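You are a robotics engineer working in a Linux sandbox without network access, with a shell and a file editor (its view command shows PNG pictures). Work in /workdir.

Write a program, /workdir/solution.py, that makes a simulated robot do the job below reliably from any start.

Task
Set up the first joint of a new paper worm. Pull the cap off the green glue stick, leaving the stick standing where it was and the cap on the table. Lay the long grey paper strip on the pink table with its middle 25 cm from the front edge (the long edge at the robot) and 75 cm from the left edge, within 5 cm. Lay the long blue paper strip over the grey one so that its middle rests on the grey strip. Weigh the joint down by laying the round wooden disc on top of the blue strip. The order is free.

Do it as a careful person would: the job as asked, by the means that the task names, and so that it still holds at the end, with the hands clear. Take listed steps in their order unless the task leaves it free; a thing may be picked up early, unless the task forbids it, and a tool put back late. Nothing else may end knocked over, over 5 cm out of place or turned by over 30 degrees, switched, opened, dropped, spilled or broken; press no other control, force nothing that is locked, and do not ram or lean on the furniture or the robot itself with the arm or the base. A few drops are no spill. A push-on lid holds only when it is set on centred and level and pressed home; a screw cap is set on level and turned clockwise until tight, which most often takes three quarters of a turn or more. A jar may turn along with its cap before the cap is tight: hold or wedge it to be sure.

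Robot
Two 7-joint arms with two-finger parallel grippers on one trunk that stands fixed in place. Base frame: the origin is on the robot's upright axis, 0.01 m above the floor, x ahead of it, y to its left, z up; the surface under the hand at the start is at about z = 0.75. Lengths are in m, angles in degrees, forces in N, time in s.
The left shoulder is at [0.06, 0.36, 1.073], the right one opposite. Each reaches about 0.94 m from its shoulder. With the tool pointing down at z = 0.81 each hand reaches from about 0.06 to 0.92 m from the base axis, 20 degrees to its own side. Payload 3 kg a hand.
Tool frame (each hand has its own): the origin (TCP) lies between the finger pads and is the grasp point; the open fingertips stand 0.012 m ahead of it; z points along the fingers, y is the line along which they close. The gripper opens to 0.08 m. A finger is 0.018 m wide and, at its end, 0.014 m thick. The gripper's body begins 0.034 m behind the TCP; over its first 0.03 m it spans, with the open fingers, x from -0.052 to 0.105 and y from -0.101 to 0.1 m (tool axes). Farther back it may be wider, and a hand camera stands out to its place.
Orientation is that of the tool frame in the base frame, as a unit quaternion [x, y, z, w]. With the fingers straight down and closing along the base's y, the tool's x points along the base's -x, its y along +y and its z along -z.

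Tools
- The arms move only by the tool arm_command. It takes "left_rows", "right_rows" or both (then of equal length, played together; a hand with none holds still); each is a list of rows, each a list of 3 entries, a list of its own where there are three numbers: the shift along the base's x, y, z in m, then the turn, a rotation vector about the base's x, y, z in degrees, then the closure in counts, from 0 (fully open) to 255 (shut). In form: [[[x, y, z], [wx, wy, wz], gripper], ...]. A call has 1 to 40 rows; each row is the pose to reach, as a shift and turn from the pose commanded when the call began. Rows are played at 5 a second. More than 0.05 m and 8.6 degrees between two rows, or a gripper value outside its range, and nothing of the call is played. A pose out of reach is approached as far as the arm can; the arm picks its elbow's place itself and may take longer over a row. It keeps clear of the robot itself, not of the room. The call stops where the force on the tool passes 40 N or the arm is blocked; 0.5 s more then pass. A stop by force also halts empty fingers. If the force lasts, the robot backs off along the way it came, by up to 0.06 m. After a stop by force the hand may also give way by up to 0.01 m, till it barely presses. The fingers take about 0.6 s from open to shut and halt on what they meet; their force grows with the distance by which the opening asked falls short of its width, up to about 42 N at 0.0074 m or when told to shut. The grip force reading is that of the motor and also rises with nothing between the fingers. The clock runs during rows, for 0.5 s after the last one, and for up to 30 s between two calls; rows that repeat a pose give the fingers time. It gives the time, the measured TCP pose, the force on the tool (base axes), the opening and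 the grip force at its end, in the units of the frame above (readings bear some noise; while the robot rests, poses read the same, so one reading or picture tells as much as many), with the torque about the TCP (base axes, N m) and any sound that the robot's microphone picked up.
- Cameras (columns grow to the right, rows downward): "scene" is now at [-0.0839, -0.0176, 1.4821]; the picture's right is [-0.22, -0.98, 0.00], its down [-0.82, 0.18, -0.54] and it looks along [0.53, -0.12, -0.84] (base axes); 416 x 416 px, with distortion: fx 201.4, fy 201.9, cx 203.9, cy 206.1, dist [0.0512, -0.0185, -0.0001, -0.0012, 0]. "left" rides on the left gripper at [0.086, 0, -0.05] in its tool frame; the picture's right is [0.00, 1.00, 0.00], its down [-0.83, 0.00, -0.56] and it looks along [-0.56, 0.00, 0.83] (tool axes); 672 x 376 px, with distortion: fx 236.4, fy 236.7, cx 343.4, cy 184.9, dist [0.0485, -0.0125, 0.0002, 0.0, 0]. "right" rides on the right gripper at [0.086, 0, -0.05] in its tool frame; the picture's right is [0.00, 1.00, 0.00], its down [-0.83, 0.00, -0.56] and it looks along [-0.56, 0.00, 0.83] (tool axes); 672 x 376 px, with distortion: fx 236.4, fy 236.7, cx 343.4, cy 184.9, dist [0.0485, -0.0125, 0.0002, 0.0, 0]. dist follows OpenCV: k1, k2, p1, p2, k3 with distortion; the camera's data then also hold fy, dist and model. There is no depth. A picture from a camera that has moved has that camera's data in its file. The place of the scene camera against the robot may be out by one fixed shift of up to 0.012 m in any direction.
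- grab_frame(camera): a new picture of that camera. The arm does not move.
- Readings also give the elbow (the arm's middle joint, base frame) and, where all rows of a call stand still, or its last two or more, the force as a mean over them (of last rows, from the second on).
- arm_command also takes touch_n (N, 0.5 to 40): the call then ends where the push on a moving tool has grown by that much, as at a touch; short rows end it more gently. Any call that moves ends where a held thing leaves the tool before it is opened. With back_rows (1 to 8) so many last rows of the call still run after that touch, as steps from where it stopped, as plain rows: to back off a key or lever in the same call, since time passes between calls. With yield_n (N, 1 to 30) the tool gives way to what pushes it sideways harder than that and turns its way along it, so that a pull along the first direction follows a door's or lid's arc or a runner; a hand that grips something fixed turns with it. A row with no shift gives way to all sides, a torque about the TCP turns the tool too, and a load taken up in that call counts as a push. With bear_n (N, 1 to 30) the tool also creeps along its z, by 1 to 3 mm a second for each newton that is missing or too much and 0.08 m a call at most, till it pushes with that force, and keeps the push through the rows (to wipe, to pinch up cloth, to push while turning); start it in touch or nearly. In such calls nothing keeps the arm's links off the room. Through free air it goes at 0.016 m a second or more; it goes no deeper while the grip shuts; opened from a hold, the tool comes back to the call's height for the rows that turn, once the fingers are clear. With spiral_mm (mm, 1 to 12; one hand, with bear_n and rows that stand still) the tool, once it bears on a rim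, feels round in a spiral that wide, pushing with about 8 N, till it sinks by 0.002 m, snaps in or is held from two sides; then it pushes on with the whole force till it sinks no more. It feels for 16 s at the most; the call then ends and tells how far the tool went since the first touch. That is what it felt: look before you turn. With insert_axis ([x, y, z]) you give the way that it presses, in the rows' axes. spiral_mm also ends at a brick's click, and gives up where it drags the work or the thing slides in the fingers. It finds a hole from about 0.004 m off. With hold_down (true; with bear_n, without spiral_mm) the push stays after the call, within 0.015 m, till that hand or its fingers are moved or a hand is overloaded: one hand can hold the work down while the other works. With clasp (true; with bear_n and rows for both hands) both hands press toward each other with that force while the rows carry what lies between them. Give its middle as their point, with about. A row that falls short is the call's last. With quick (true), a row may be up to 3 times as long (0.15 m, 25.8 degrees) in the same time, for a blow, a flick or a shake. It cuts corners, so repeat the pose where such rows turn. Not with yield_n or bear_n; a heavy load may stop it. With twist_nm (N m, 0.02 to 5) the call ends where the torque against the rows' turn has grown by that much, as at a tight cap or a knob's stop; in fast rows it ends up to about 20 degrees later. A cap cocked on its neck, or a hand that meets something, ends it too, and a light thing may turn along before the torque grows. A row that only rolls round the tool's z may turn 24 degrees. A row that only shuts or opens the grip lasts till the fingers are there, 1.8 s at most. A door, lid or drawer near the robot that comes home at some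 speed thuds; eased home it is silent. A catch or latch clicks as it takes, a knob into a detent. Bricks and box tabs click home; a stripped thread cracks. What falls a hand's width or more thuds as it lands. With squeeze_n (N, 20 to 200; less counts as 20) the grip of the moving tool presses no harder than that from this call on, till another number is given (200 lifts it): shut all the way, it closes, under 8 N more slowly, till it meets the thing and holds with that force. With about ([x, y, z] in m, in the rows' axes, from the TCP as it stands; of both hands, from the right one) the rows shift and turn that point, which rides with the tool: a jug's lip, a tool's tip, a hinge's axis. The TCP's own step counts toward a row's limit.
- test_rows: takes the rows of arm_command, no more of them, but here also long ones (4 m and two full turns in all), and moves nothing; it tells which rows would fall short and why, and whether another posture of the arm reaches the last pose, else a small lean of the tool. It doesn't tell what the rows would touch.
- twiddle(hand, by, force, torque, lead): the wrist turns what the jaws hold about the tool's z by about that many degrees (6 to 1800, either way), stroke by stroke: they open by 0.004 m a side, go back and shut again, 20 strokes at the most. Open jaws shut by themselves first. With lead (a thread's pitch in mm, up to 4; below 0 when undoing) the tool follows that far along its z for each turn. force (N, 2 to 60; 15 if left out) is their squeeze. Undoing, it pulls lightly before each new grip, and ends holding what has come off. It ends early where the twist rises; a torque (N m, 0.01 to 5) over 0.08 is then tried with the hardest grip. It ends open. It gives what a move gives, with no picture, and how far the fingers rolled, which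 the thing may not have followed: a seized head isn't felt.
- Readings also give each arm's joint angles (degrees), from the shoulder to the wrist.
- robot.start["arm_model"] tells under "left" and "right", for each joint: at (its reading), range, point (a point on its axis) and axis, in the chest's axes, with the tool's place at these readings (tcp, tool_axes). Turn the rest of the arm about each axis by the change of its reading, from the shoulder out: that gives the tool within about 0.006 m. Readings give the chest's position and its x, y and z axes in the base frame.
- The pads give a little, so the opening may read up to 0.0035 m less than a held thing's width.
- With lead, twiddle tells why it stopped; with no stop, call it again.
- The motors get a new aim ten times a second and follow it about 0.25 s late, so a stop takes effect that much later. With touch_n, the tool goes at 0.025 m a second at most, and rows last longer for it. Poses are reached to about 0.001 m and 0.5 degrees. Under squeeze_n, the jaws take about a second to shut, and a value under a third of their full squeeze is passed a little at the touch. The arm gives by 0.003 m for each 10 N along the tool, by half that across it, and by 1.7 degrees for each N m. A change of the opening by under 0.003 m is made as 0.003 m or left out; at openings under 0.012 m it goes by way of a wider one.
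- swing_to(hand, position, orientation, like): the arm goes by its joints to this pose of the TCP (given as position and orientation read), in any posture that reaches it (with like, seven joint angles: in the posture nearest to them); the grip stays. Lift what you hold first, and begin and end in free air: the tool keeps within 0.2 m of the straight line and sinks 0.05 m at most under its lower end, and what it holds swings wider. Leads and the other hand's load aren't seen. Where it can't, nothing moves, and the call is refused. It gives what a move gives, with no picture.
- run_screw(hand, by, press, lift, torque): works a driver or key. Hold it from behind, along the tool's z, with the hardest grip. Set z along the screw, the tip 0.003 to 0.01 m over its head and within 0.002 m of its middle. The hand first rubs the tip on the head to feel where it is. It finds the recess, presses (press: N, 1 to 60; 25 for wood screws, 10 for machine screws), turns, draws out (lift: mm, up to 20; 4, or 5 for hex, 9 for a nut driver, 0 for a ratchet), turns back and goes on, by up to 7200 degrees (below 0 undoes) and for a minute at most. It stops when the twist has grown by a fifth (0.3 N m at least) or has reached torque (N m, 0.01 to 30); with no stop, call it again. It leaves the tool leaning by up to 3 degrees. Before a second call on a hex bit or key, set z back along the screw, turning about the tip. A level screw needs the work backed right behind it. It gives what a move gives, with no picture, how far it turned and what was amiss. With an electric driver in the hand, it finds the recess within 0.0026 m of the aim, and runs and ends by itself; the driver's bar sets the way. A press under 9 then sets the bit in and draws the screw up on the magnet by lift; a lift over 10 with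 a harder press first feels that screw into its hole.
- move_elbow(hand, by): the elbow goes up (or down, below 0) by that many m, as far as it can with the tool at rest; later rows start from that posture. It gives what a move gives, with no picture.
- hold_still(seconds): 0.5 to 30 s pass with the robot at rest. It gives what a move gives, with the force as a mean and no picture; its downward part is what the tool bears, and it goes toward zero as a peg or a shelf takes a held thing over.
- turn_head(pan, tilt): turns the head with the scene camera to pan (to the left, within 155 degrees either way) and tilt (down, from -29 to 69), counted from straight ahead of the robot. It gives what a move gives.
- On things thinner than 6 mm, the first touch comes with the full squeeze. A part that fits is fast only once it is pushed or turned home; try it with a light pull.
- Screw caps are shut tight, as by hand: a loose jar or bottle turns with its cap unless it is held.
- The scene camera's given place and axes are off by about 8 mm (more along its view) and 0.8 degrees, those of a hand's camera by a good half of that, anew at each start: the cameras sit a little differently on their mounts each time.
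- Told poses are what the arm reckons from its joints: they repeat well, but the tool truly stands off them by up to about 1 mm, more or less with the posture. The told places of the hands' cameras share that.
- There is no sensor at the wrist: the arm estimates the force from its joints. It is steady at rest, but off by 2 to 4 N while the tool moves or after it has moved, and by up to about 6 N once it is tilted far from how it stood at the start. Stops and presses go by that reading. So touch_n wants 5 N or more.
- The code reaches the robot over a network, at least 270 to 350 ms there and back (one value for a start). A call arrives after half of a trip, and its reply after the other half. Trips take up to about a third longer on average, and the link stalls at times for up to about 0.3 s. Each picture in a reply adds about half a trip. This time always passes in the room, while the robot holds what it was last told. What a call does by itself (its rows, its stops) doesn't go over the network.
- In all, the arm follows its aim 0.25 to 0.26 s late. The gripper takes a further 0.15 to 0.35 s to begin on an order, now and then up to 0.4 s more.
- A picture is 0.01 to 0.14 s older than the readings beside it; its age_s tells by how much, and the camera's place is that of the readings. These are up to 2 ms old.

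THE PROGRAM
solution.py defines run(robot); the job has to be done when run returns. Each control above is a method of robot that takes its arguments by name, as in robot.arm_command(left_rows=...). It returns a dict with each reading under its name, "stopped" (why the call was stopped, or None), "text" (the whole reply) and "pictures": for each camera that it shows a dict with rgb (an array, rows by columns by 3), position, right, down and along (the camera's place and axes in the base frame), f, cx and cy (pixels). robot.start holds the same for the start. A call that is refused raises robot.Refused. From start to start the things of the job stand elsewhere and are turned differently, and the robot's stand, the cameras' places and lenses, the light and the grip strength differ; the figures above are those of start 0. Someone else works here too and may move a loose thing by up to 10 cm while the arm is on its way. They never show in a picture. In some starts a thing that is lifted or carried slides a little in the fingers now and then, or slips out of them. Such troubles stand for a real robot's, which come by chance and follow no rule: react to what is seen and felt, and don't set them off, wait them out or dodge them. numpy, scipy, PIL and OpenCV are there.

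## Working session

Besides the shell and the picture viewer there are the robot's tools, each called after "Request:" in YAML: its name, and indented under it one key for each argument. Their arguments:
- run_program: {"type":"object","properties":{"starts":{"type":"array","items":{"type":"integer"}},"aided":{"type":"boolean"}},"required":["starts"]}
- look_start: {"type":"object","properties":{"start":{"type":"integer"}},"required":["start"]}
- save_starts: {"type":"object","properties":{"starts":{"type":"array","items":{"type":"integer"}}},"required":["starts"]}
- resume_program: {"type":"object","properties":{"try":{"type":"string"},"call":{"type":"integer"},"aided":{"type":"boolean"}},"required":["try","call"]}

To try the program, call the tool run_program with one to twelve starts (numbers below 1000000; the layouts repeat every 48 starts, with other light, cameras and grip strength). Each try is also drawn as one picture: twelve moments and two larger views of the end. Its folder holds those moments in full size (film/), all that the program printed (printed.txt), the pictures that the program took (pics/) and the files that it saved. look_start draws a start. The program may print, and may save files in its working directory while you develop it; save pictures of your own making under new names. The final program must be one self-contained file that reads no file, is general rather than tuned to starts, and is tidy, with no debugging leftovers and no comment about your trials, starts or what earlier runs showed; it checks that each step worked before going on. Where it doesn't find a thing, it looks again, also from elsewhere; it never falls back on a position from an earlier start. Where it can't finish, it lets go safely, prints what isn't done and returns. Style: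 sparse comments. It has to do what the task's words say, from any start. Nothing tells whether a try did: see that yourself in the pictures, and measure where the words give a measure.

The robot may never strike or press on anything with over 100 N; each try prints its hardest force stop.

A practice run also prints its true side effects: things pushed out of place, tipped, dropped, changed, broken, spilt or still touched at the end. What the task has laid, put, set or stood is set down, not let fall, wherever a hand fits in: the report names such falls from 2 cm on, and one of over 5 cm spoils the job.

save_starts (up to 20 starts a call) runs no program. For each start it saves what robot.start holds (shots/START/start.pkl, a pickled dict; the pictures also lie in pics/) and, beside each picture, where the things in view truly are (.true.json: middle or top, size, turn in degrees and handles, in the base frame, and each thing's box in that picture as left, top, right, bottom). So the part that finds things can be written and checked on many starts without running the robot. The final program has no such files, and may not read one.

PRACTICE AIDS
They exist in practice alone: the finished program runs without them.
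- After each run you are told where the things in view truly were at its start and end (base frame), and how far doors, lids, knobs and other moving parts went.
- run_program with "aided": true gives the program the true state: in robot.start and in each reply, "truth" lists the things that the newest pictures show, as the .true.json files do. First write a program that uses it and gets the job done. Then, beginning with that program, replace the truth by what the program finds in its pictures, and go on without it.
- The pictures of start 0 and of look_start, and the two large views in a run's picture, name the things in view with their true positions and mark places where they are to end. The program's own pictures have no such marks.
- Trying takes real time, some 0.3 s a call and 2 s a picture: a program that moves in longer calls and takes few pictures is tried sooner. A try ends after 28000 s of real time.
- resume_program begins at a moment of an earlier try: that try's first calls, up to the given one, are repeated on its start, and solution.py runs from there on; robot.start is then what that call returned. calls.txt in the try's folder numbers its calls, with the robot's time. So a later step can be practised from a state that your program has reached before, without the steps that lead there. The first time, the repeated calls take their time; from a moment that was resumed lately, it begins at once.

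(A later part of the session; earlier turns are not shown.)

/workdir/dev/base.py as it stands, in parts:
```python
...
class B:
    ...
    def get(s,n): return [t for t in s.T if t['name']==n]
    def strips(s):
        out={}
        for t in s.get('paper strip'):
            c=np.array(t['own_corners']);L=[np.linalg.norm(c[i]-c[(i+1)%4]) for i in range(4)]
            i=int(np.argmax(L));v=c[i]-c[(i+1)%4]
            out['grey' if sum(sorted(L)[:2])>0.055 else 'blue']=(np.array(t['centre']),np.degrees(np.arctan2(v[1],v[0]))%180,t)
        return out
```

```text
truly, at the end (base frame, m): glue stick middle [0.727, -0.189, 0.793], turned -95.0 degrees; paper strip middle [0.866, 0.253, 0.751], its own corners [[1.008, 0.21, 0.751], [0.735, 0.324, 0.754], [0.724, 0.296, 0.754], [0.997, 0.183, 0.751]], 100% lying open; pink craft table top [0.786, 0.127, 0.75], turned -95.0 degrees; paper strip middle [0.79, -0.019, 0.751], its own corners [[0.893, 0.09, 0.751], [0.672, -0.109, 0.751], [0.688, -0.129, 0.751], [0.909, 0.071, 0.751]], 100% lying open; wooden disc middle [0.566, -0.262, 0.753], turned -172.0 degrees; paper slip middle [0.634, -0.381, 0.75], its own corners [[0.598, -0.328, 0.75], [0.596, -0.433, 0.75], [0.67, -0.434, 0.75], [0.672, -0.329, 0.75]], 100% lying open; paper circle middle [0.655, -0.262, 0.75], its own corners [[0.638, -0.242, 0.75], [0.635, -0.28, 0.75], [0.672, -0.283, 0.75], [0.676, -0.245, 0.75]], 100% lying open; glue cap middle [0.727, -0.189, 0.824], turned -95.0 degrees; glue stick knob middle [0.727, -0.189, 0.756], turned to -0.0 degrees (shut 0.0, open 360.0); mixing dish middle [0.769, -0.393, 0.761], turned -95.0 degrees
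truly, parts that move: glue stick knob turns from 0 (shut) to 360 (open) degrees: -0 at the start, -0 to -0 on the way, -0 at the end; stapler head turns from 4 (shut) to 0 (open) degrees: 4 at the start, 4 to 4 on the way, 4 at the end; staple magazine turns from 0 (shut) to 7 (open) degrees: 7 at the start, 7 to 7 on the way, 7 at the end; peg's sprung half turns from 0 (shut) to 14 (open) degrees: -0 at the start, -0 to -0 on the way, -0 at the end; peg's sprung half turns from 0 (shut) to 14 (open) degrees: -0 at the start, -0 to -0 on the way, -0 at the end; peg's sprung half turns from 0 (shut) to 14 (open) degrees: -0 at the start, -0 to -0 on the way, -0 at the end

start 23: the program ran to its end; ended at 40 s after 24 calls; force stops 0; side effects: none; picture: runs/010_start23/film.png
truly, at the start (base frame, m): glue stick middle [0.722, -0.107, 0.796], turned -85.0 degrees; paper strip middle [0.784, 0.351, 0.754], its own corners [[0.931, 0.333, 0.754], [0.643, 0.399, 0.757], [0.637, 0.37, 0.756], [0.926, 0.304, 0.754]], 100% lying open; pink craft table top [0.727, 0.214, 0.753], turned -85.0 degrees; paper strip middle [0.756, 0.07, 0.754], its own corners [[0.838, 0.195, 0.754], [0.654, -0.039, 0.754], [0.673, -0.055, 0.754], [0.858, 0.179, 0.754]], 100% lying open; wooden disc middle [0.409, -0.245, 0.756], turned 155.0 degrees; glue cap middle [0.722, -0.107, 0.827], turned -85.0 degrees; paper circle middle [0.664, -0.192, 0.753], its own corners [[0.643, -0.175, 0.753], [0.646, -0.213, 0.753], [0.684, -0.21, 0.753], [0.681, -0.172, 0.753]], 100% lying open; paper slip middle [0.663, -0.313, 0.753], its own corners [[0.619, -0.266, 0.753], [0.634, -0.37, 0.753], [0.707, -0.359, 0.753], [0.692, -0.255, 0.753]], 100% lying open; glue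 stick knob middle [0.722, -0.107, 0.759], turned to -0.0 degrees (shut 0.0, open 360.0); pen cap middle [0.576, 0.559, 0.759], turned -167.0 degrees; mixing dish middle [0.798, -0.302, 0.764], turned -85.0 degrees; peg's sprung half middle [0.669, 0.595, 0.764], turned to -0.0 degrees (shut 0.0, open 14.0); felt pen middle [0.563, 0.611, 0.759], turned -167.0 degrees; clothes peg middle [0.666, 0.6, 0.757], turned -65.0 degrees; paint brush middle [0.858, -0.163, 0.757], turned -3.0 degrees; paint brush middle [0.856, -0.201, 0.757], turned 9.0 degrees
truly, at the end (base frame, m): glue stick middle [0.722, -0.107, 0.796], turned -85.0 degrees; paper strip middle [0.784, 0.351, 0.754], its own corners [[0.931, 0.333, 0.754], [0.643, 0.399, 0.757], [0.637, 0.37, 0.756], [0.926, 0.304, 0.754]], 100% lying open; pink craft table top [0.727, 0.214, 0.753], turned -85.0 degrees; paper strip middle [0.756, 0.07, 0.754], its own corners [[0.838, 0.195, 0.754], [0.654, -0.039, 0.754], [0.673, -0.055, 0.754], [0.858, 0.179, 0.754]], 100% lying open; wooden disc middle [0.409, -0.245, 0.756], turned 155.0 degrees; paper slip middle [0.663, -0.313, 0.753], its own corners [[0.619, -0.266, 0.753], [0.634, -0.37, 0.753], [0.707, -0.359, 0.753], [0.692, -0.255, 0.753]], 100% lying open; paper circle middle [0.664, -0.192, 0.753], its own corners [[0.643, -0.175, 0.753], [0.646, -0.213, 0.753], [0.684, -0.21, 0.753], [0.681, -0.172, 0.753]], 100% lying open; pen cap middle [0.576, 0.559, 0.759], turned -167.0 degrees; mixing dish middle [0.798, -0.302, 0.764], turned -85.0 degrees
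truly, parts that move: glue stick knob turns from 0 (shut) to 360 (open) degrees: -0 at the start, -0 to -0 on the way, -0 at the end; peg's sprung half turns from 0 (shut) to 14 (open) degrees: -0 at the start, -0 to -0 on the way, -0 at the end; stapler head turns from 4 (shut) to 0 (open) degrees: 4 at the start, 4 to 4 on the way, 4 at the end; staple magazine turns from 0 (shut) to 7 (open) degrees: 7 at the start, 7 to 7 on the way, 7 at the end; peg's sprung half turns from 0 (shut) to 14 (open) degrees: -0 at the start, -0 to -0 on the way, -0 at the end; peg's sprung half turns from 0 (shut) to 14 (open) degrees: -0 at the start, -0 to -0 on the way, -0 at the end

start 28: the program ran to its end; ended at 39 s after 24 calls; force stops 0; side effects: none; picture: runs/010_start28/film.png
truly, at the start (base frame, m): glue stick middle [0.653, -0.318, 0.801], turned -96.0 degrees; paper strip middle [0.795, 0.122, 0.759], its own corners [[0.937, 0.078, 0.759], [0.665, 0.194, 0.762], [0.654, 0.166, 0.761], [0.926, 0.051, 0.759]], 100% lying open; pink craft table top [0.715, -0.003, 0.758], turned -96.0 degrees; paper strip middle [0.717, -0.149, 0.759], its own corners [[0.821, -0.041, 0.759], [0.598, -0.239, 0.759], [0.614, -0.258, 0.759], [0.837, -0.06, 0.759]], 100% lying open; wooden disc middle [0.444, -0.035, 0.761], turned 122.0 degrees; glue cap middle [0.653, -0.318, 0.832], turned -96.0 degrees; glue stick knob middle [0.653, -0.318, 0.764], turned to -0.0 degrees (shut 0.0, open 360.0); paper circle middle [0.58, -0.392, 0.758], its own corners [[0.563, -0.371, 0.758], [0.56, -0.409, 0.758], [0.597, -0.412, 0.758], [0.601, -0.374, 0.758]], 100% lying open; pen cap middle [0.627, 0.363, 0.764], turned -177.0 degrees; jar cap middle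 [0.794, -0.228, 0.792], turned -96.0 degrees; paper slip middle [0.559, -0.51, 0.758], its own corners [[0.523, -0.456, 0.758], [0.52, -0.561, 0.758], [0.594, -0.563, 0.758], [0.597, -0.459, 0.758]], 100% lying open; jar cap middle [0.789, -0.197, 0.792], turned -96.0 degrees; paint jar middle [0.794, -0.228, 0.778], turned -96.0 degrees; paint jar middle [0.789, -0.197, 0.778], turned -96.0 degrees; paint brush middle [0.777, -0.397, 0.762], turned -14.0 degrees; jar cap middle [0.818, -0.208, 0.792], turned -96.0 degrees
truly, at the end (base frame, m): glue stick middle [0.653, -0.318, 0.801], turned -96.0 degrees; paper strip middle [0.795, 0.122, 0.759], its own corners [[0.937, 0.078, 0.759], [0.665, 0.194, 0.762], [0.654, 0.166, 0.761], [0.926, 0.051, 0.759]], 100% lying open; pink craft table top [0.715, -0.003, 0.758], turned -96.0 degrees; paper strip middle [0.717, -0.149, 0.759], its own corners [[0.821, -0.041, 0.759], [0.598, -0.239, 0.759], [0.614, -0.258, 0.759], [0.837, -0.06, 0.759]], 100% lying open; wooden disc middle [0.444, -0.035, 0.761], turned 122.0 degrees; paper circle middle [0.58, -0.392, 0.758], its own corners [[0.563, -0.371, 0.758], [0.56, -0.409, 0.758], [0.597, -0.412, 0.758], [0.601, -0.374, 0.758]], 100% lying open; glue cap middle [0.653, -0.318, 0.832], turned -96.0 degrees; pen cap middle [0.627, 0.363, 0.764], turned -177.0 degrees; paper slip middle [0.559, -0.51, 0.758], its own corners [[0.523, -0.456, 0.758], [0.52, -0.561, 0.758], [0.594, -0.563, 0.758], [0.597, -0.459, 0.758]], 100% lying open; glue stick knob middle [0.653, -0.318, 0.764], turned to -0.0 degrees (shut 0.0, open 360.0); felt pen middle [0.623, 0.417, 0.764], turned -177.0 degrees; mixing dish middle [0.693, -0.523, 0.769], turned -96.0 degrees; paint brush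 middle [0.777, -0.397, 0.762], turned -14.0 degrees; paint brush middle [0.768, -0.434, 0.762], turned -2.0 degrees; jar cap middle [0.794, -0.228, 0.792], turned -96.0 degrees; jar cap middle [0.789, -0.197, 0.792], turned -96.0 degrees
truly, parts that move: glue stick knob turns from 0 (shut) to 360 (open) degrees: -0 at the start, -0 to -0 on the way, -0 at the end; peg's sprung half turns from 0 (shut) to 14 (open) degrees: -0 at the start, -0 to -0 on the way, -0 at the end; stapler head turns from 4 (shut) to 0 (open) degrees: 4 at the start, 4 to 4 on the way, 4 at the end; staple magazine turns from 0 (shut) to 7 (open) degrees: 7 at the start, 7 to 7 on the way, 7 at the end

start 31: the program ran to its end; ended at 41 s after 24 calls; force stops 0; side effects: none; picture: runs/010_start31/film.png
truly, at the start (base frame, m): glue stick middle [0.629, -0.25, 0.809], turned -94.0 degrees; paper strip middle [0.761, 0.193, 0.767], its own corners [[0.904, 0.152, 0.767], [0.629, 0.263, 0.77], [0.619, 0.235, 0.769], [0.894, 0.125, 0.766]], 100% lying open; pink craft table top [0.683, 0.067, 0.766], turned -94.0 degrees; paper strip middle [0.69, -0.08, 0.766], its own corners [[0.791, 0.031, 0.767], [0.572, -0.172, 0.766], [0.589, -0.191, 0.766], [0.807, 0.012, 0.767]], 100% lying open; wooden disc middle [0.437, 0.045, 0.769], turned 160.0 degrees; glue cap middle [0.629, -0.25, 0.84], turned -94.0 degrees; glue stick knob middle [0.629, -0.25, 0.772], turned to -0.0 degrees (shut 0.0, open 360.0); paper circle middle [0.558, -0.325, 0.766], its own corners [[0.541, -0.304, 0.766], [0.538, -0.342, 0.766], [0.576, -0.345, 0.766], [0.579, -0.307, 0.766]], 100% lying open; paint brush middle [0.754, -0.326, 0.769], turned -12.0 degrees; mixing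 dish middle [0.674, -0.454, 0.776], turned -94.0 degrees; paint brush middle [0.747, -0.363, 0.769], turned 0.0 degrees; paper slip middle [0.539, -0.444, 0.766], its own corners [[0.502, -0.391, 0.766], [0.502, -0.496, 0.766], [0.576, -0.496, 0.766], [0.576, -0.391, 0.766]], 100% lying open; jar cap middle [0.768, -0.156, 0.8], turned -94.0 degrees; jar cap middle [0.762, -0.126, 0.8], turned -94.0 degrees; paint jar middle [0.768, -0.156, 0.785], turned -94.0 degrees; jar cap middle [0.791, -0.136, 0.8], turned -94.0 degrees
truly, at the end (base frame, m): glue stick middle [0.629, -0.25, 0.809], turned -94.0 degrees; paper strip middle [0.761, 0.193, 0.767], its own corners [[0.904, 0.152, 0.767], [0.629, 0.263, 0.77], [0.619, 0.235, 0.769], [0.894, 0.125, 0.766]], 100% lying open; pink craft table top [0.683, 0.067, 0.766], turned -94.0 degrees; paper strip middle [0.69, -0.08, 0.766], its own corners [[0.791, 0.031, 0.767], [0.572, -0.172, 0.766], [0.589, -0.191, 0.766], [0.807, 0.012, 0.767]], 100% lying open; wooden disc middle [0.437, 0.045, 0.769], turned 160.0 degrees; paper circle middle [0.558, -0.325, 0.766], its own corners [[0.541, -0.304, 0.766], [0.538, -0.342, 0.766], [0.576, -0.345, 0.766], [0.579, -0.307, 0.766]], 100% lying open; paper slip middle [0.539, -0.444, 0.766], its own corners [[0.502, -0.391, 0.766], [0.502, -0.496, 0.766], [0.576, -0.496, 0.766], [0.576, -0.391, 0.766]], 100% lying open; glue cap middle [0.629, -0.25, 0.84], turned -94.0 degrees; pen cap middle [0.587, 0.431, 0.772], turned -176.0 degrees; glue stick knob middle [0.629, -0.25, 0.772], turned to -0.0 degrees (shut 0.0, open 360.0); felt pen middle [0.583, 0.484, 0.772], turned -175.0 degrees; mixing dish middle [0.674, -0.454, 0.776], turned -94.0 degrees; paint brush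 middle [0.747, -0.363, 0.769], turned 0.0 degrees; paint brush middle [0.754, -0.326, 0.769], turned -12.0 degrees; jar cap middle [0.768, -0.156, 0.8], turned -94.0 degrees
truly, parts that move: glue stick knob turns from 0 (shut) to 360 (open) degrees: -0 at the start, -0 to -0 on the way, -0 at the end; peg's sprung half turns from 0 (shut) to 14 (open) degrees: -0 at the start, -0 to -0 on the way, -0 at the end; stapler head turns from 4 (shut) to 0 (open) degrees: 4 at the start, 4 to 4 on the way, 4 at the end; staple magazine turns from 0 (shut) to 7 (open) degrees: 7 at the start, 7 to 7 on the way, 7 at the end; peg's sprung half turns from 0 (shut) to 14 (open) degrees: -0 at the start, -0 to -0 on the way, -0 at the end; peg's sprung half turns from 0 (shut) to 14 (open) degrees: -0 at the start, -0 to -0 on the way, -0 at the end

start 21: the program ran to its end; ended at 43 s after 24 calls; force stops 0; side effects: none; picture: runs/010_start21/film.png
truly, at the start (base frame, m): glue stick middle [0.62, -0.295, 0.806], turned -94.0 degrees; paper strip middle [0.751, 0.148, 0.764], its own corners [[0.893, 0.108, 0.764], [0.618, 0.217, 0.767], [0.608, 0.189, 0.766], [0.883, 0.081, 0.764]], 100% lying open; pink craft table top [0.673, 0.022, 0.763], turned -94.0 degrees; paper strip middle [0.68, -0.125, 0.763], its own corners [[0.781, -0.014, 0.764], [0.563, -0.217, 0.764], [0.58, -0.237, 0.764], [0.797, -0.032, 0.764]], 100% lying open; wooden disc middle [0.433, -0.367, 0.766], turned -152.0 degrees; glue cap middle [0.62, -0.295, 0.837], turned -94.0 degrees; paper circle middle [0.55, -0.371, 0.763], its own corners [[0.532, -0.35, 0.763], [0.53, -0.388, 0.763], [0.567, -0.391, 0.763], [0.57, -0.353, 0.763]], 100% lying open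; glue stick knob middle [0.62, -0.295, 0.769], turned to -0.0 degrees (shut 0.0, open 360.0); paper slip middle [0.531, -0.49, 0.763], its own corners [[0.494, -0.437, 0.763], [0.494, -0.542, 0.763], [0.568, -0.542, 0.763], [0.568, -0.437, 0.763]], 100% lying open; mixing dish middle [0.666, -0.499, 0.774], turned -94.0 degrees; paint brush middle [0.746, -0.371, 0.767], turned -12.0 degrees; paint brush middle [0.739, -0.408, 0.767], turned 0.0 degrees; jar cap middle [0.759, -0.201, 0.797], turned -94.0 degrees; jar cap middle [0.753, -0.171, 0.797], turned -94.0 degrees; paint jar middle [0.759, -0.201, 0.782], turned -94.0 degrees; jar cap middle [0.782, -0.18, 0.797], turned -94.0 degrees
truly, at the end (base frame, m): glue stick middle [0.62, -0.295, 0.806], turned -94.0 degrees; paper strip middle [0.751, 0.148, 0.764], its own corners [[0.893, 0.108, 0.764], [0.618, 0.217, 0.767], [0.608, 0.189, 0.766], [0.883, 0.081, 0.764]], 100% lying open; pink craft table top [0.673, 0.022, 0.763], turned -94.0 degrees; paper strip middle [0.68, -0.125, 0.763], its own corners [[0.781, -0.014, 0.764], [0.563, -0.217, 0.764], [0.58, -0.237, 0.764], [0.797, -0.032, 0.764]], 100% lying open; wooden disc middle [0.433, -0.367, 0.766], turned -152.0 degrees; paper circle middle [0.55, -0.371, 0.763], its own corners [[0.532, -0.35, 0.763], [0.53, -0.388, 0.763], [0.567, -0.391, 0.763], [0.57, -0.353, 0.763]], 100% lying open; glue cap middle [0.62, -0.295, 0.837], turned -94.0 degrees; paper slip middle [0.531, -0.49, 0.763], its own corners [[0.494, -0.437, 0.763], [0.494, -0.542, 0.763], [0.568, -0.542, 0.763], [0.568, -0.437, 0.763]], 100% lying open; glue stick knob middle [0.62, -0.295, 0.769], turned to -0.0 degrees (shut 0.0, open 360.0); felt pen middle [0.571, 0.439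, 0.769], turned -175.0 degrees; mixing dish middle [0.666, -0.499, 0.774], turned -94.0 degrees; paint brush middle [0.746, -0.371, 0.767], turned -12.0 degrees; paint brush middle [0.739, -0.408, 0.767], turned 0.0 degrees; jar cap middle [0.759, -0.201, 0.797], turned -94.0 degrees; jar cap middle [0.753, -0.171, 0.797], turned -94.0 degrees; paint jar middle [0.759, -0.201, 0.782], turned -94.0 degrees
truly, parts that move: glue stick knob turns from 0 (shut) to 360 (open) degrees: -0 at the start, -0 to -0 on the way, -0 at the end; peg's sprung half turns from 0 (shut) to 14 (open) degrees: -0 at the start, -0 to -0 on the way, -0 at the end; stapler head turns from 4 (shut) to 0 (open) degrees: 4 at the start, 4 to 4 on the way, 4 at the end; staple magazine turns from 0 (shut) to 7 (open) degrees: 7 at the start, 7 to 7 on the way, 7 at the end

start 10: the program ran to its end; ended at 39 s after 24 calls; force stops 0; side effects: none; picture: runs/010_start10/film.png
truly, at the start (base frame, m): glue stick middle [0.707, -0.251, 0.808], turned -94.0 degrees; paper strip middle [0.84, 0.192, 0.766], its own corners [[0.983, 0.151, 0.766], [0.708, 0.261, 0.769], [0.698, 0.233, 0.768], [0.973, 0.123, 0.766]], 100% lying open; pink craft table top [0.762, 0.065, 0.765], turned -94.0 degrees; paper strip middle [0.768, -0.081, 0.766], its own corners [[0.869, 0.029, 0.766], [0.651, -0.173, 0.766], [0.667, -0.192, 0.766], [0.886, 0.011, 0.766]], 100% lying open; wooden disc middle [0.569, -0.16, 0.768], turned 83.0 degrees; paper circle middle [0.636, -0.326, 0.765], its own corners [[0.619, -0.306, 0.765], [0.616, -0.343, 0.765], [0.654, -0.346, 0.765], [0.657, -0.309, 0.765]], 100% lying open; glue cap middle [0.707, -0.251, 0.839], turned -94.0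 degrees; paper slip middle [0.617, -0.445, 0.765], its own corners [[0.58, -0.392, 0.765], [0.579, -0.497, 0.765], [0.653, -0.498, 0.765], [0.654, -0.393, 0.765]], 100% lying open; glue stick knob middle [0.707, -0.251, 0.771], turned to -0.0 degrees (shut 0.0, open 360.0); jar cap middle [0.868, -0.105, 0.799], turned -94.0 degrees; jar cap middle [0.84, -0.127, 0.799], turned -94.0 degrees; paint jar middle [0.868, -0.105, 0.785], turned -94.0 degrees; paint jar middle [0.84, -0.127, 0.785], turned -94.0 degrees; pen cap middle [0.667, 0.429, 0.771], turned -176.0 degrees; jar cap middle [0.87, -0.137, 0.799], turned -94.0 degrees; jar cap middle [0.895, -0.12, 0.799], turned -94.0 degrees
truly, at the end (base frame, m): glue stick middle [0.707, -0.251, 0.808], turned -94.0 degrees; paper strip middle [0.84, 0.192, 0.766], its own corners [[0.983, 0.151, 0.766], [0.708, 0.261, 0.769], [0.698, 0.233, 0.768], [0.973, 0.123, 0.766]], 100% lying open; pink craft table top [0.762, 0.065, 0.765], turned -94.0 degrees; paper strip middle [0.768, -0.081, 0.766], its own corners [[0.869, 0.029, 0.766], [0.651, -0.173, 0.766], [0.667, -0.192, 0.766], [0.886, 0.011, 0.766]], 100% lying open; wooden disc middle [0.569, -0.16, 0.768], turned 83.0 degrees; paper slip middle [0.617, -0.445, 0.765], its own corners [[0.58, -0.392, 0.765], [0.579, -0.497, 0.765], [0.653, -0.498, 0.765], [0.654, -0.393, 0.765]], 100% lying open; paper circle middle [0.636, -0.326, 0.765], its own corners [[0.619, -0.306, 0.765], [0.616, -0.343, 0.765], [0.654, -0.346, 0.765], [0.657, -0.309, 0.765]], 100% lying open; glue cap middle [0.707, -0.251, 0.839], turned -94.0 degrees; glue stick knob middle [0.707, -0.251, 0.771], turned to -0.0 degrees (shut 0.0, open 360.0); felt pen middle [0.662, 0.483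, 0.771], turned -176.0 degrees; mixing dish middle [0.751, -0.455, 0.776], turned -94.0 degrees
truly, parts that move: glue stick knob turns from 0 (shut) to 360 (open) degrees: -0 at the start, -0 to -0 on the way, -0 at the end; stapler head turns from 4 (shut) to 0 (open) degrees: 4 at the start, 4 to 4 on the way, 4 at the end; staple magazine turns from 0 (shut) to 7 (open) degrees: 7 at the start, 7 to 7 on the way, 7 at the end; peg's sprung half turns from 0 (shut) to 14 (open) degrees: -0 at the start, -0 to -0 on the way, -0 at the end; peg's sprung half turns from 0 (shut) to 14 (open) degrees: -0 at the start, -0 to -0 on the way, -0 at the end; peg's sprung half turns from 0 (shut) to 14 (open) degrees: -0 at the start, -0 to -0 on the way, -0 at the end
```

```bash
cd /workdir; cat > dev/p1_view.py <<'E'
"""First joint of a paper worm: cross two paper strips, weigh them down, uncap the glue stick.

The strips are slid under the fingertips so that they stay uncreased; the blue one is raised
into a low arch that passes over the grey one's end and is let down on its middle.
"""
from dataclasses import dataclass
from functools import cached_property

import cv2
import numpy as np
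from scipy import ndimage
from scipy.optimize import least_squares
from scipy.spatial.transform import Rotation

UP = np.array([0.0, 0.0, 1.0])
HANDS = ("left", "right")

FROM_FRONT, FROM_LEFT = 0.25, 0.75
STRIP_LENGTH = 0.297
STRIP_WIDTH = {"grey": 0.030, "blue": 0.025}
DISC_RADIUS, DISC_HEIGHT = 0.030, 0.006
CAP_RADIUS, CAP_HEIGHT = 0.0118, 0.023
STICK_RADIUS, STICK_HEIGHT, CAPPED_HEIGHT = 0.011, 0.074, 0.085

OPEN = 0.08
TIP = 0.012
CAMERA_MOUNT = np.array([0.086, 0.0, -0.05])
PAD = np.array([0.0, 0.044, 0.003])  # where an open finger's pad appears, in the tool frame


class Trouble(Exception):
    """A step did not work out."""


# ---------------------------------------------------------------- geometry

def heading(angle):
    a = np.radians(angle)
    return np.stack([np.cos(a), np.sin(a)], -1)


def bearing(v):
    return float(np.degrees(np.arctan2(v[1], v[0])))


def nearest_turn(angle, to, period=180):
    return to + (angle - to + period / 2) % period - period / 2


def length(v):
    return np.linalg.norm(v, axis=-1)


def tool_axes(yaw, pitch=90):
    """Fingers down with the camera toward yaw; a lower pitch swings the fingers toward yaw."""
    out, p = np.append(heading(yaw), 0), np.radians(pitch)
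    x, z = out * np.sin(p) + UP * np.cos(p), out * np.cos(p) - UP * np.sin(p)
    return np.column_stack([x, np.cross(z, x), z])


class Grid:
    """Square cells over a part of the table."""

    def __init__(self, low, high, step):
        self.low, self.step = np.array(low, float), step
        axes = [np.arange(a, b, step) for a, b in zip(low, high)]
        self.xy = np.stack(np.meshgrid(*axes, indexing="ij"), -1)

    def read(self, field, xy):
        cells = np.moveaxis((xy - self.low) / self.step, -1, 0)
        return ndimage.map_coordinates(field, cells, order=1, cval=0)

    def distance(self, free):
        return ndimage.distance_transform_edt(free) * self.step


def lifted(xy, z):
    xy = np.asarray(xy, float)
    return np.concatenate([xy, np.full(xy.shape[:-1] + (1,), z)], -1)


# ---------------------------------------------------------------- pictures

def disk(radius):
    return cv2.getStructuringElement(cv2.MORPH_ELLIPSE, (2 * radius + 1,) * 2)


def morph(mask, operation, radius):
    return cv2.morphologyEx(mask.astype(np.uint8), operation, disk(radius)) > 0


def blobs(mask, least):
    """The connected parts of a mask with at least so many pixels, largest first."""
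    _, labels, stats, _ = cv2.connectedComponentsWithStats(mask.astype(np.uint8), connectivity=4)
    areas = stats[1:, cv2.CC_STAT_AREA]
    return [labels == i + 1 for i in np.argsort(-areas) if areas[i] >= least]


class View:
    """A picture with its camera model; colours are judged against the table's own."""

    def __init__(self, picture, shift=(0, 0, 0)):
        self.rgb = cv2.GaussianBlur(np.asarray(picture["rgb"], np.float32), (0, 0), 0.8)
        self.axes = np.array([picture[k] for k in ("right", "down", "along")], float)
        self.origin = np.array(picture["position"], float) + np.asarray(shift) @ self.axes
        self.focal = np.array([picture["f"], picture.get("fy", picture["f"])], float)
        self.centre = np.array([picture["cx"], picture["cy"]], float)
        self.dist = np.array(picture.get("dist", np.zeros(5)), float)

    def project(self, points):
        p = (points - self.origin) @ self.axes.T
        x, y = np.moveaxis(p[..., :2] / np.maximum(p[..., 2:], 1e-3), -1, 0)
        k1, k2, p1, p2, k3 = self.dist
        r = np.minimum(x * x + y * y, 4)
        k = 1 + r * (k1 + r * (k2 + r * k3))
        bent = np.stack([x * k + 2 * p1 * x * y + p2 * (r + 2 * x * x),
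                         y * k + 2 * p2 * x * y + p1 * (r + 2 * y * y)], -1)
        return np.where(r[..., None] < 4, bent * self.focal + self.centre, -1000)

    def rays(self, pixels):
        bent = (np.asarray(pixels, float).reshape(-1, 1, 2) - self.centre) / self.focal
        return lifted(cv2.undistortPoints(bent, np.eye(3), self.dist)[:, 0], 1) @ self.axes

    def on_plane(self, pixels, z):
        rays = self.rays(pixels)
        return self.origin[:2] + rays[:, :2] * (z - self.origin[2]) / np.minimum(rays[:, 2:], -1e-3)

    def sample(self, image, points):
        return cv2.remap(image.astype(np.float32), self.project(points).astype(np.float32),
                         None, cv2.INTER_LINEAR)

    @cached_property
    def hsv(self):
        hue, saturation, value = cv2.split(cv2.cvtColor(self.rgb / 255, cv2.COLOR_RGB2HSV))
        return hue, saturation, value

    @cached_property
    def pink(self):
        """Hue, saturation and value of the table top."""
        hue, saturation, value = self.hsv
        hue = nearest_turn(hue, 0, 360)
        likely = (np.abs(hue + 5) < 35) & (saturation > 0.22) & (value > 0.2)
        if likely.sum() < 100:
            return 0.0, 0.4, 0.7
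        return tuple(float(np.median(c[likely])) for c in (hue, saturation, value))

    @cached_property
    def tint(self):
        return nearest_turn(self.hsv[0] - self.pink[0], 0, 360)

    @cached_property
    def table(self):
        """Bare table: wide, smooth areas that are pink, or bleached by the lamp."""
        _, saturation, value = self.hsv
        smooth = np.log(cv2.GaussianBlur(self.rgb, (0, 0), 1.0) + 30)
        slope = np.hypot(cv2.Sobel(smooth, -1, 1, 0), cv2.Sobel(smooth, -1, 0, 1)).max(2) / 8
        rosy = (self.tint > -45) & (self.tint < 16) & (value > 0.3 * self.pink[2])
        pink = rosy & (saturation > 0.6 * self.pink[1]) & (saturation < self.pink[1] + 0.25)
        bleached = (value > min(0.93, 1.1 * self.pink[2])) & (saturation < self.pink[1])
        bleached &= (self.tint < 10) | (saturation < 0.08)
        mask = np.zeros(pink.shape, bool)
        for part in blobs(morph((pink | bleached) & (slope < 0.03), cv2.MORPH_OPEN, 1), 250):
            if pink[part].mean() > 0.3:
                mask |= part
        return ndimage.binary_dilation(mask, iterations=3, mask=pink | bleached)
E
cat > dev/t1.py <<'E'
import sys,glob,pickle; sys.path.insert(0,'/workdir/dev')
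from p1_view import *
np.set_printoptions(precision=4,suppress=True,linewidth=170)
DATA={int(f.split('start')[1].split('/')[0]):pickle.load(open(f,'rb')) for f in glob.glob('/workdir/runs/010_*/**/data.pkl',recursive=True)}
def grid(ims,cols,out,sc=0.5):
    ims=[cv2.resize(i,(int(672*sc),int(376*sc)),interpolation=cv2.INTER_AREA) if i.shape[1]in(672,416) else i for i in ims]
    while len(ims)%cols: ims.append(ims[0]*0)
    cv2.imwrite(out,np.vstack([np.hstack(ims[i:i+cols]) for i in range(0,len(ims),cols)])[...,::-1])
if __name__=='__main__':
    ims=[]
    for s in sorted(DATA)[:7]:
        P,T=DATA[s]
        for n in ('L1','L2','R1','R2','Y'):
            v=View(P[n]); i=P[n]['rgb'].copy(); m=v.table; i[m&~morph(m,cv2.MORPH_ERODE,2)]=(0,255,0); ims.append(i[::-1,::-1])
    grid(ims,5,'/workdir/v/a.png')
E
python3 dev/t1.py
```

```text
(no output)
```

View /workdir/v/a.png

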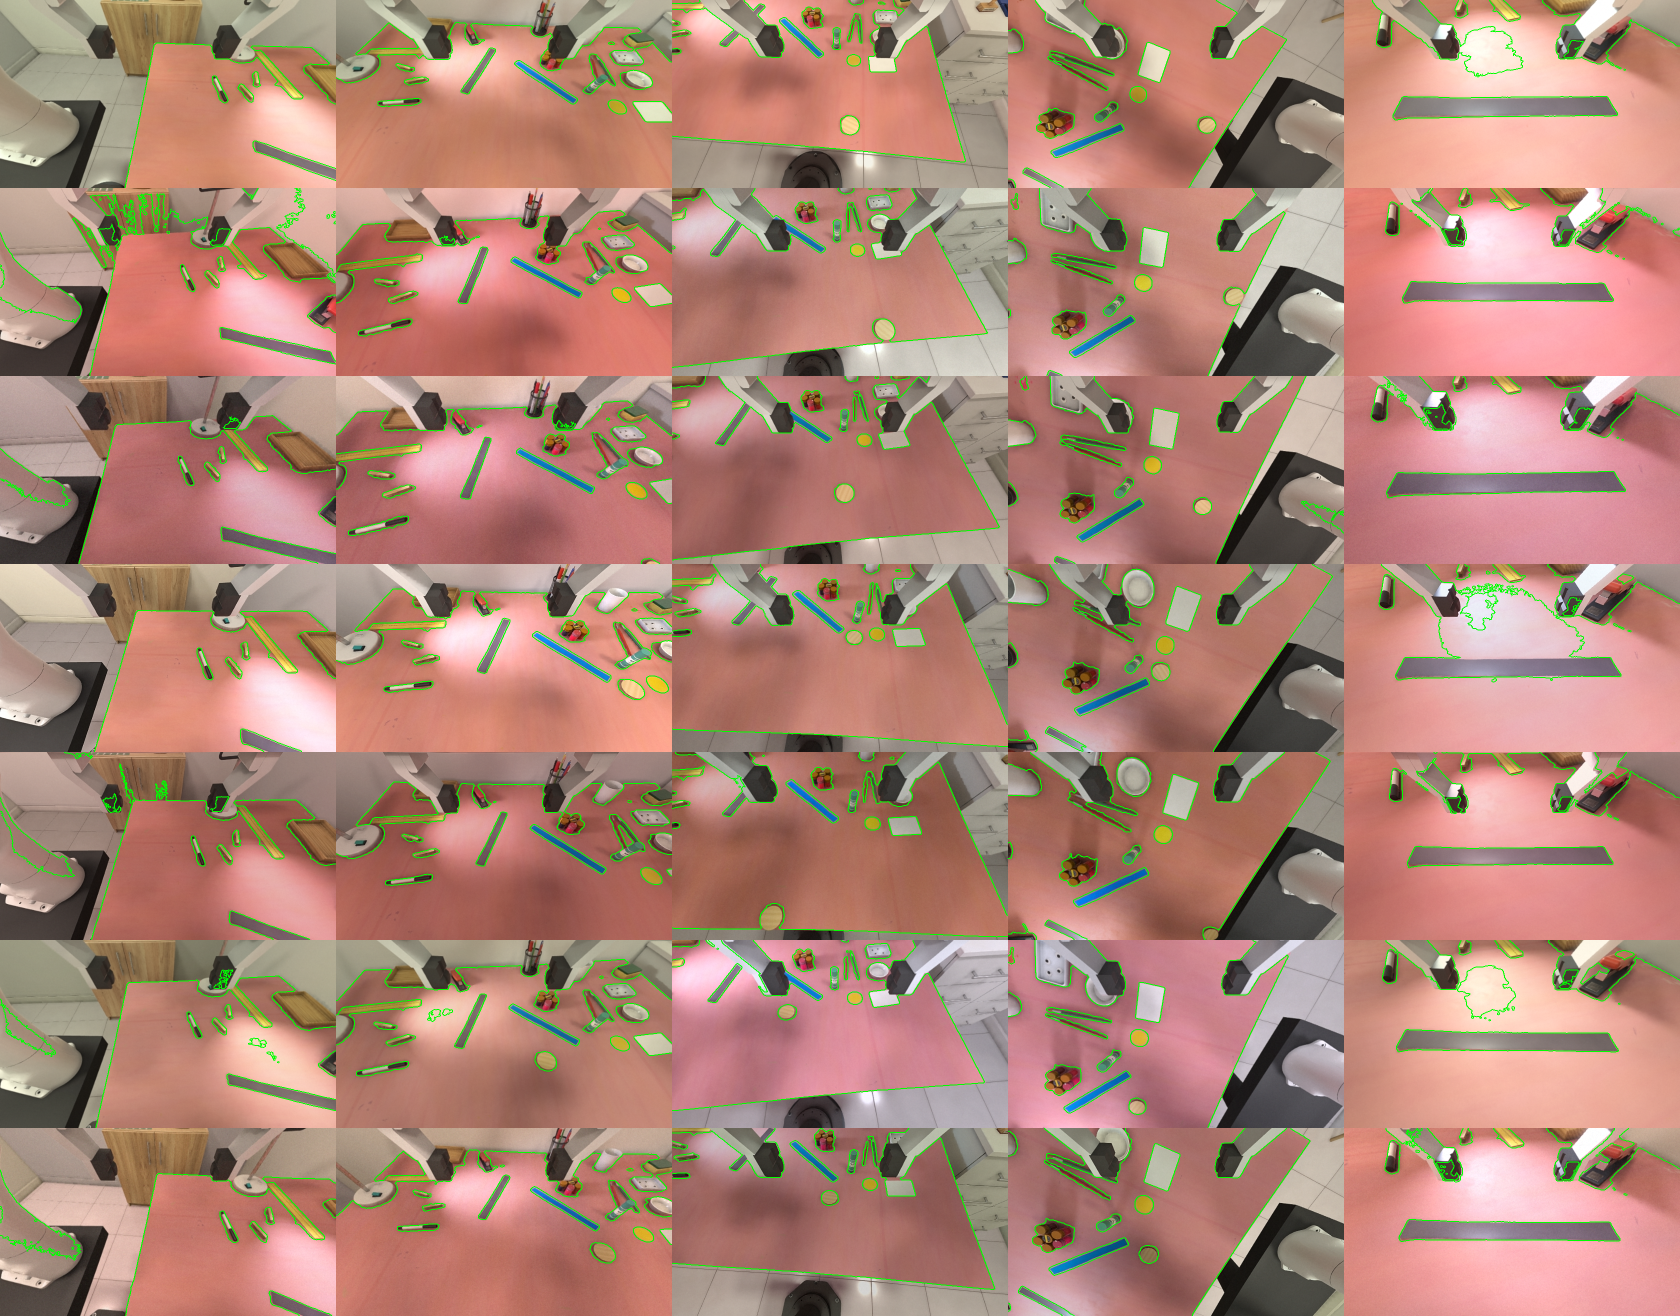

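```bash
cd /workdir; python3 - <<'E'
s=open('dev/p1_view.py').read()
s=s[:s.index('    @cached_property\n    def hsv')]
s=s.replace('''        self.dist = np.array(picture.get("dist", np.zeros(5)), float)
''','''        self.dist = np.array(picture.get("dist", np.zeros(5)), float)
        self.clear = np.ones(self.rgb.shape[:2], bool)

    def hide_fingers(self, position, axes, opening):
        hidden = np.zeros(self.clear.shape, np.uint8)
        outline = ((-0.003, 0.014), (0.018, 0.014), (0.033, -0.03), (0.033, -0.045), (-0.001, -0.045))
        for side in (-1, 1):
            corners = np.array([(x, side * (opening / 2 + y), z) for x in (-0.012, 0.012) for y, z in outline])
            pixels = self.project(position + corners @ axes.T).astype(np.int32)
            cv2.fillConvexPoly(hidden, cv2.convexHull(pixels), 1)
        self.clear = hidden == 0
''')
s+='''    @cached_property
    def hsv(self):
        """Hue, saturation and value, balanced so that the table has hue 0 and value 1."""
        hue, saturation, value = cv2.split(cv2.cvtColor(self.rgb / 255, cv2.COLOR_RGB2HSV))
        likely = self.clear & ((hue < 30) | (hue > 305)) & (saturation > 0.2) & (value > 0.2)
        pink = np.median(self.rgb[likely], axis=0) if likely.sum() > 100 else 200 * TABLE_COLOUR
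        balanced = (self.rgb * TABLE_COLOUR / pink).astype(np.float32)
        hue, saturation, value = cv2.split(cv2.cvtColor(balanced, cv2.COLOR_RGB2HSV))
        return nearest_turn(hue, 100, 360), saturation, value

    @cached_property
    def table(self):
        """Bare table: the wide, smooth area that is pink, or bleached by the lamp."""
        hue, saturation, value = self.hsv
        smooth = np.log(cv2.GaussianBlur(self.rgb, (0, 0), 1.0) + 30)
        slope = np.hypot(cv2.Sobel(smooth, -1, 1, 0), cv2.Sobel(smooth, -1, 0, 1)).max(2) / 8
        pink = (hue > -45) & (hue < 17) & (saturation > 0.22) & (saturation < 0.62) & (value > 0.3)
        bleached = (value > 0.98) & (saturation < 0.28)
        allowed = (pink | bleached) & self.clear
        parts = blobs(morph(allowed & (slope < 0.028), cv2.MORPH_OPEN, 2), 1000)
        parts = [part for part in parts if pink[part].mean() > 0.3]
        mask = np.zeros(pink.shape, bool)
        for part in parts:
            if part.sum() > 0.4 * parts[0].sum():
                mask |= part
        return ndimage.binary_dilation(mask, iterations=3, mask=allowed)

    def coloured(self, name):
        hue, saturation, value = self.hsv
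        if name == "blue":
            mask = (hue > 185) & (hue < 245) & (saturation > 0.4)
        elif name == "green":
            mask = (hue > 80) & (hue < 185) & (saturation > 0.2)
        elif name == "wood":
            mask = (hue > 20) & (hue < 62) & (saturation > 0.15) & (saturation < 0.66) & (value > 0.5)
        else:
            around = cv2.blur(cv2.morphologyEx(value, cv2.MORPH_CLOSE, np.ones((61, 61))), (9, 9))
            mask = (saturation < 0.27) & (value < 0.82 * around)
        return morph(mask & self.clear, cv2.MORPH_OPEN, 1)

    def outlines(self, mask, z, least=30):
        """The outlines of a mask's parts, dropped onto the plane at height z."""
        contours, _ = cv2.findContours(mask.astype(np.uint8), cv2.RETR_LIST, cv2.CHAIN_APPROX_NONE)
        return [self.on_plane(c[:, 0], z) for c in contours if cv2.contourArea(c) >= least]

    def sees(self, points):
        return bool(self.sample(self.clear, np.reshape(points, (1, -1, 3))).min() > 0.9)


def camera_shift(view, position, axes):
    """How far a hand camera sits off its told place, from where the open pads appear."""
    red = view.rgb[..., 0]
    normal, target = np.zeros((3, 3)), np.zeros(3)
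    for side in (-1, 1):
        pad = position + axes @ (PAD * [1, side, 1])
        window = np.zeros(red.shape, np.uint8)
        cv2.circle(window, tuple(int(c) for c in view.project(pad)), 70, 1, -1)
        dark, bright = np.percentile(red[window > 0], [7, 45])
        parts = blobs(morph((red < (dark + bright) / 2) & (window > 0), cv2.MORPH_OPEN, 6), 1200)
        if not parts or parts[0].sum() > 4000:
            return None
        rows, columns = np.nonzero(parts[0])
        hull = cv2.moments(cv2.convexHull(np.column_stack([columns, rows]).astype(np.int32)))
        ray = view.rays([hull["m10"] / hull["m00"], hull["m01"] / hull["m00"]])[0]
        across = np.eye(3) - np.outer(ray, ray) / (ray @ ray)
        normal += across
        target += across @ (pad - view.origin)
    shift = view.axes @ np.linalg.solve(normal, target)
    return shift if length(shift) < 0.018 else None


# ---------------------------------------------------------------- finding things

def find_strip(view, name, z):
    """(x, y, angle) of a strip whose two ends are in view; its middle may be covered."""
    width = STRIP_WIDTH[name]
    pieces = []
    for outline in view.outlines(view.coloured(name), z + 0.001):
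        outline = outline.astype(np.float32)
        short, long = sorted(cv2.minAreaRect(outline)[1])
        if abs(short - width) < 0.014 and long > 0.04 and cv2.contourArea(outline) > 0.6 * short * long:
            pieces.append(outline)
    for i, first in enumerate(pieces):
        for second in pieces[i:]:
            points = np.vstack([first, second])
            centre, (a, b), angle = cv2.minAreaRect(points)
            angle += 0 if a > b else 90
            ends = centre + np.outer([-1, 1], heading(angle)) * (max(a, b) / 2 + 0.004)
            if abs(max(a, b) - STRIP_LENGTH) < 0.025 and min(a, b) < width + 0.016 and view.sees(lifted(ends, z)):
                return np.array([*centre, angle])
    return None


def find_disc(view, z, on_table):
    best, most = None, 0.55
    for outline in view.outlines(view.coloured("wood"), z + DISC_HEIGHT / 2):
        if cv2.contourArea(outline.astype(np.float32)) < 0.0015 or not on_table(outline).any():
            continue
        seeds = outline[::len(outline) // 24 + 1, None] + DISC_RADIUS * heading(np.arange(0, 360, 10))
        seeds = seeds.reshape(-1, 2)
        votes = (np.abs(length(outline[::len(outline) // 200 + 1] - seeds[:, None]) - DISC_RADIUS) < 0.003).sum(1)
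        *centre, radius = least_squares(lambda c: length(outline - c[:2]) - c[2],
                                        [*seeds[votes.argmax()], DISC_RADIUS], loss="cauchy", f_scale=0.002).x
        centre = np.array(centre)
        rim = centre + radius * heading(np.arange(0, 360, 10))
        inside = view.sample(view.coloured("wood"), lifted((rim + centre) / 2, z + DISC_HEIGHT)[None])
        share = np.mean(length(rim[:, None] - outline).min(1) < 0.0035)
        if abs(radius - DISC_RADIUS) < 0.0045 and inside.mean() > 0.6 and share > most and on_table(centre):
            best, most = centre, share
    return best


def find_stick(views, grid, z, on_table):
    """Where the views agree on something green, slim and upright."""
    score = np.zeros(grid.xy.shape[:2])
    for view in views:
        green = view.coloured("green")
        foot, top = (np.mean([view.sample(green, lifted(grid.xy, z + h)) for h in heights], axis=0)
                     for heights in ((0.004, 0.012, 0.02), (0.055, 0.068, 0.08)))
        score += np.sqrt(foot * top) * (1 - view.sample(view.table, lifted(grid.xy, z + 0.04)))
    score = cv2.blur(score, (3, 3)) * on_table(grid.xy)
    return grid.xy[np.unravel_index(score.argmax(), score.shape)] if score.max() > 1.2 else None


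def fit_upright(view, guess, z, height):
    """Match the silhouette of a green upright cylinder near the guess."""
    ring = heading(np.arange(0, 360, 15))
    model = np.vstack([lifted(STICK_RADIUS * ring, z + 0.001), lifted(CAP_RADIUS * ring, z + height)])
    green, centre = view.coloured("green"), np.array(guess)
    for margin in (0.015, 0.004):
        wide = model + lifted(np.tile(margin * ring, (2, 1)) + centre, 0)
        window = np.zeros(green.shape, np.uint8)
        cv2.fillConvexPoly(window, cv2.convexHull(view.project(wide).astype(np.int32)), 1)
        pixels = np.argwhere(green & (window > 0))[:, ::-1]
        if len(pixels) < 80:
            return None
        extent = (pixels @ ring.T).max(0) + 0.5
        fit = least_squares(lambda c: (view.project(model + lifted(c, 0)) @ ring.T).max(0) - extent,
                            centre, loss="soft_l1", x_scale=0.001)
        centre = fit.x
    pixel = length(lifted(centre, z + height) - view.origin) / view.focal[0]
    return centre if np.abs(fit.fun).mean() * pixel < 0.002 else None


def find_edges(views, z):
    """The table's front left corner and its directions to the back and to the right."""
    rims = []
    for view in views:
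        inner = ndimage.binary_erosion(view.clear, iterations=4)
        top = ndimage.binary_fill_holes(view.table)
        pixels = np.argwhere(top & ~morph(top, cv2.MORPH_ERODE, 1) & inner)[:, ::-1]
        if len(pixels):
            rims.append(view.on_plane(pixels, z))
    if not rims:
        return None
    rim = np.unique(np.round(np.vstack(rims) / 0.004), axis=0) * 0.004

    def bare(points):
        return np.max([view.sample(view.table, lifted(points, z)[None]) for view in views], axis=0).mean()

    def best_line(points, outward):
        offsets = points @ outward
        levels = np.arange(-1.5, 1.5, 0.003)
        counts = ndimage.uniform_filter1d(np.histogram(offsets, levels)[0] * 5.0, 5)
        for i in np.argsort(-counts)[:25]:
            on = points[np.abs(offsets - levels[i]) < 0.009]
            if len(on) > 30 and bare(on + 0.04 * outward) < 0.3 and bare(on - 0.03 * outward) > 0.6:
                return on
        return points[:0]

    angles = np.arange(-25, 25.1, 0.5)
    sharpness = [(np.histogram(rim @ heading(a), np.arange(0, 0.7, 0.008))[0] ** 2.0).sum() for a in angles]
    front = best_line(rim, -heading(angles[np.argmax(sharpness)]))
    if len(front) < 100:
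        return None
    back = np.linalg.svd(front - front.mean(0), full_matrices=False)[2][1]
    back *= np.sign(back[0])
    right = np.array([back[1], -back[0]])
    depth = (rim - front.mean(0)) @ back
    side = best_line(rim[(depth > 0.015) & (depth < 0.6) & (rim @ right < np.percentile(front @ right, 10))], -right)
    if not len(side):
        return None
    return back * (front @ back).mean() + right * (side @ right).mean(), back, right
'''
s=s.replace('OPEN = 0.08\n','TABLE_COLOUR = np.array([1.0, 0.62, 0.62])\n\nOPEN = 0.08\n').replace('0.074, 0.085\n\n','0.074, 0.085\n').replace('CAMERA_MOUNT = np.array([0.086, 0.0, -0.05])\n','')
open('dev/p1_view.py','w').write(s)
E
cat > dev/t2.py <<'E'
from t1 import *
import p1_view
from base import B
def tstr(T):
    b=B.__new__(B); b.T=T; return b
def views(P):
    sh={}
    for h,n in(('l','FL'),('r','FR')): sh[h]=camera_shift(View(P[n]),*P[n]['pose'])
    V={}
    for n,p in P.items():
        if 'pose' in p:
            V[n]=View(p,sh['l' if n in('L1','L2','Y','FL') else 'r']); V[n].hide_fingers(*p['pose'],0.08)
    return V,sh
def f(x): return 'None' if x is None else np.array2string(np.round(x,1),separator=',').replace(' ','')
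if __name__=='__main__':
  SH=[]
  for s in sorted(DATA):
    P,T=DATA[s]; b=tstr(T); tb=b.get('pink craft table')[0]; z=tb['top'][2]; S=b.strips()
    V,sh=views(P); SH+=list(sh.values())
    e=find_edges([V[n] for n in('L1','L2','R1','R2')],z); bk=heading(tb['yaw']+90); rt=heading(tb['yaw'])
    goal=np.array(tb['top'][:2])-0.18*bk+0.02*rt
    on=lambda p:((p-e[0])@e[1]>-0.01)&((p-e[0])@e[1]<0.8)&((p-e[0])@e[2]>0)&((p-e[0])@e[2]<1.46)
    o=[s,'goal',f((e[0]+.25*e[1]+.75*e[2]-goal)*1000)]
    for k,ns in(('grey',('L2','Y')),('blue',('L2','B'))):
        for n in ns:
            r=find_strip(V[n],k,z); o+=[k[0]+n,f(None if r is None else np.r_[(r[:2]-S[k][0][:2])*1000,nearest_turn(r[2]-S[k][1],0)])]
    D=b.get('wooden disc')[0]['centre'][:2]; g=b.get('glue cap')[0]['centre'][:2]
    for n in('R1','D'):
        r=find_disc(V[n],z,on); o+=['d'+n,f(None if r is None else (r-D)*1000)]
    r0=find_stick([V[n] for n in('L1','L2','R1','R2')],Grid((0.1,-0.9),(1.25,1),0.004),z,on); o+=['st',f((r0-g)*1000)]
    for n in('G1','G2'):
        r=fit_upright(V[n],r0,z,CAPPED_HEIGHT); o+=[f(None if r is None else (r-g)*1000)]
    print(*o)
  print(np.mean(SH,0),np.std(SH,0))
E
time python3 dev/t2.py
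```

```text
Traceback (most recent call last):
  File "/workdir/dev/t2.py", line 30, in <module>
    r0=find_stick([V[n] for n in('L1','L2','R1','R2')],Grid((0.1,-0.9),(1.25,1),0.004),z,on); o+=['st',f((r0-g)*1000)]
                                                                                                          ~~^~
TypeError: unsupported operand type(s) for -: 'NoneType' and 'list'

real	0m1.258s
user	0m1.215s
sys	0m0.246s
```

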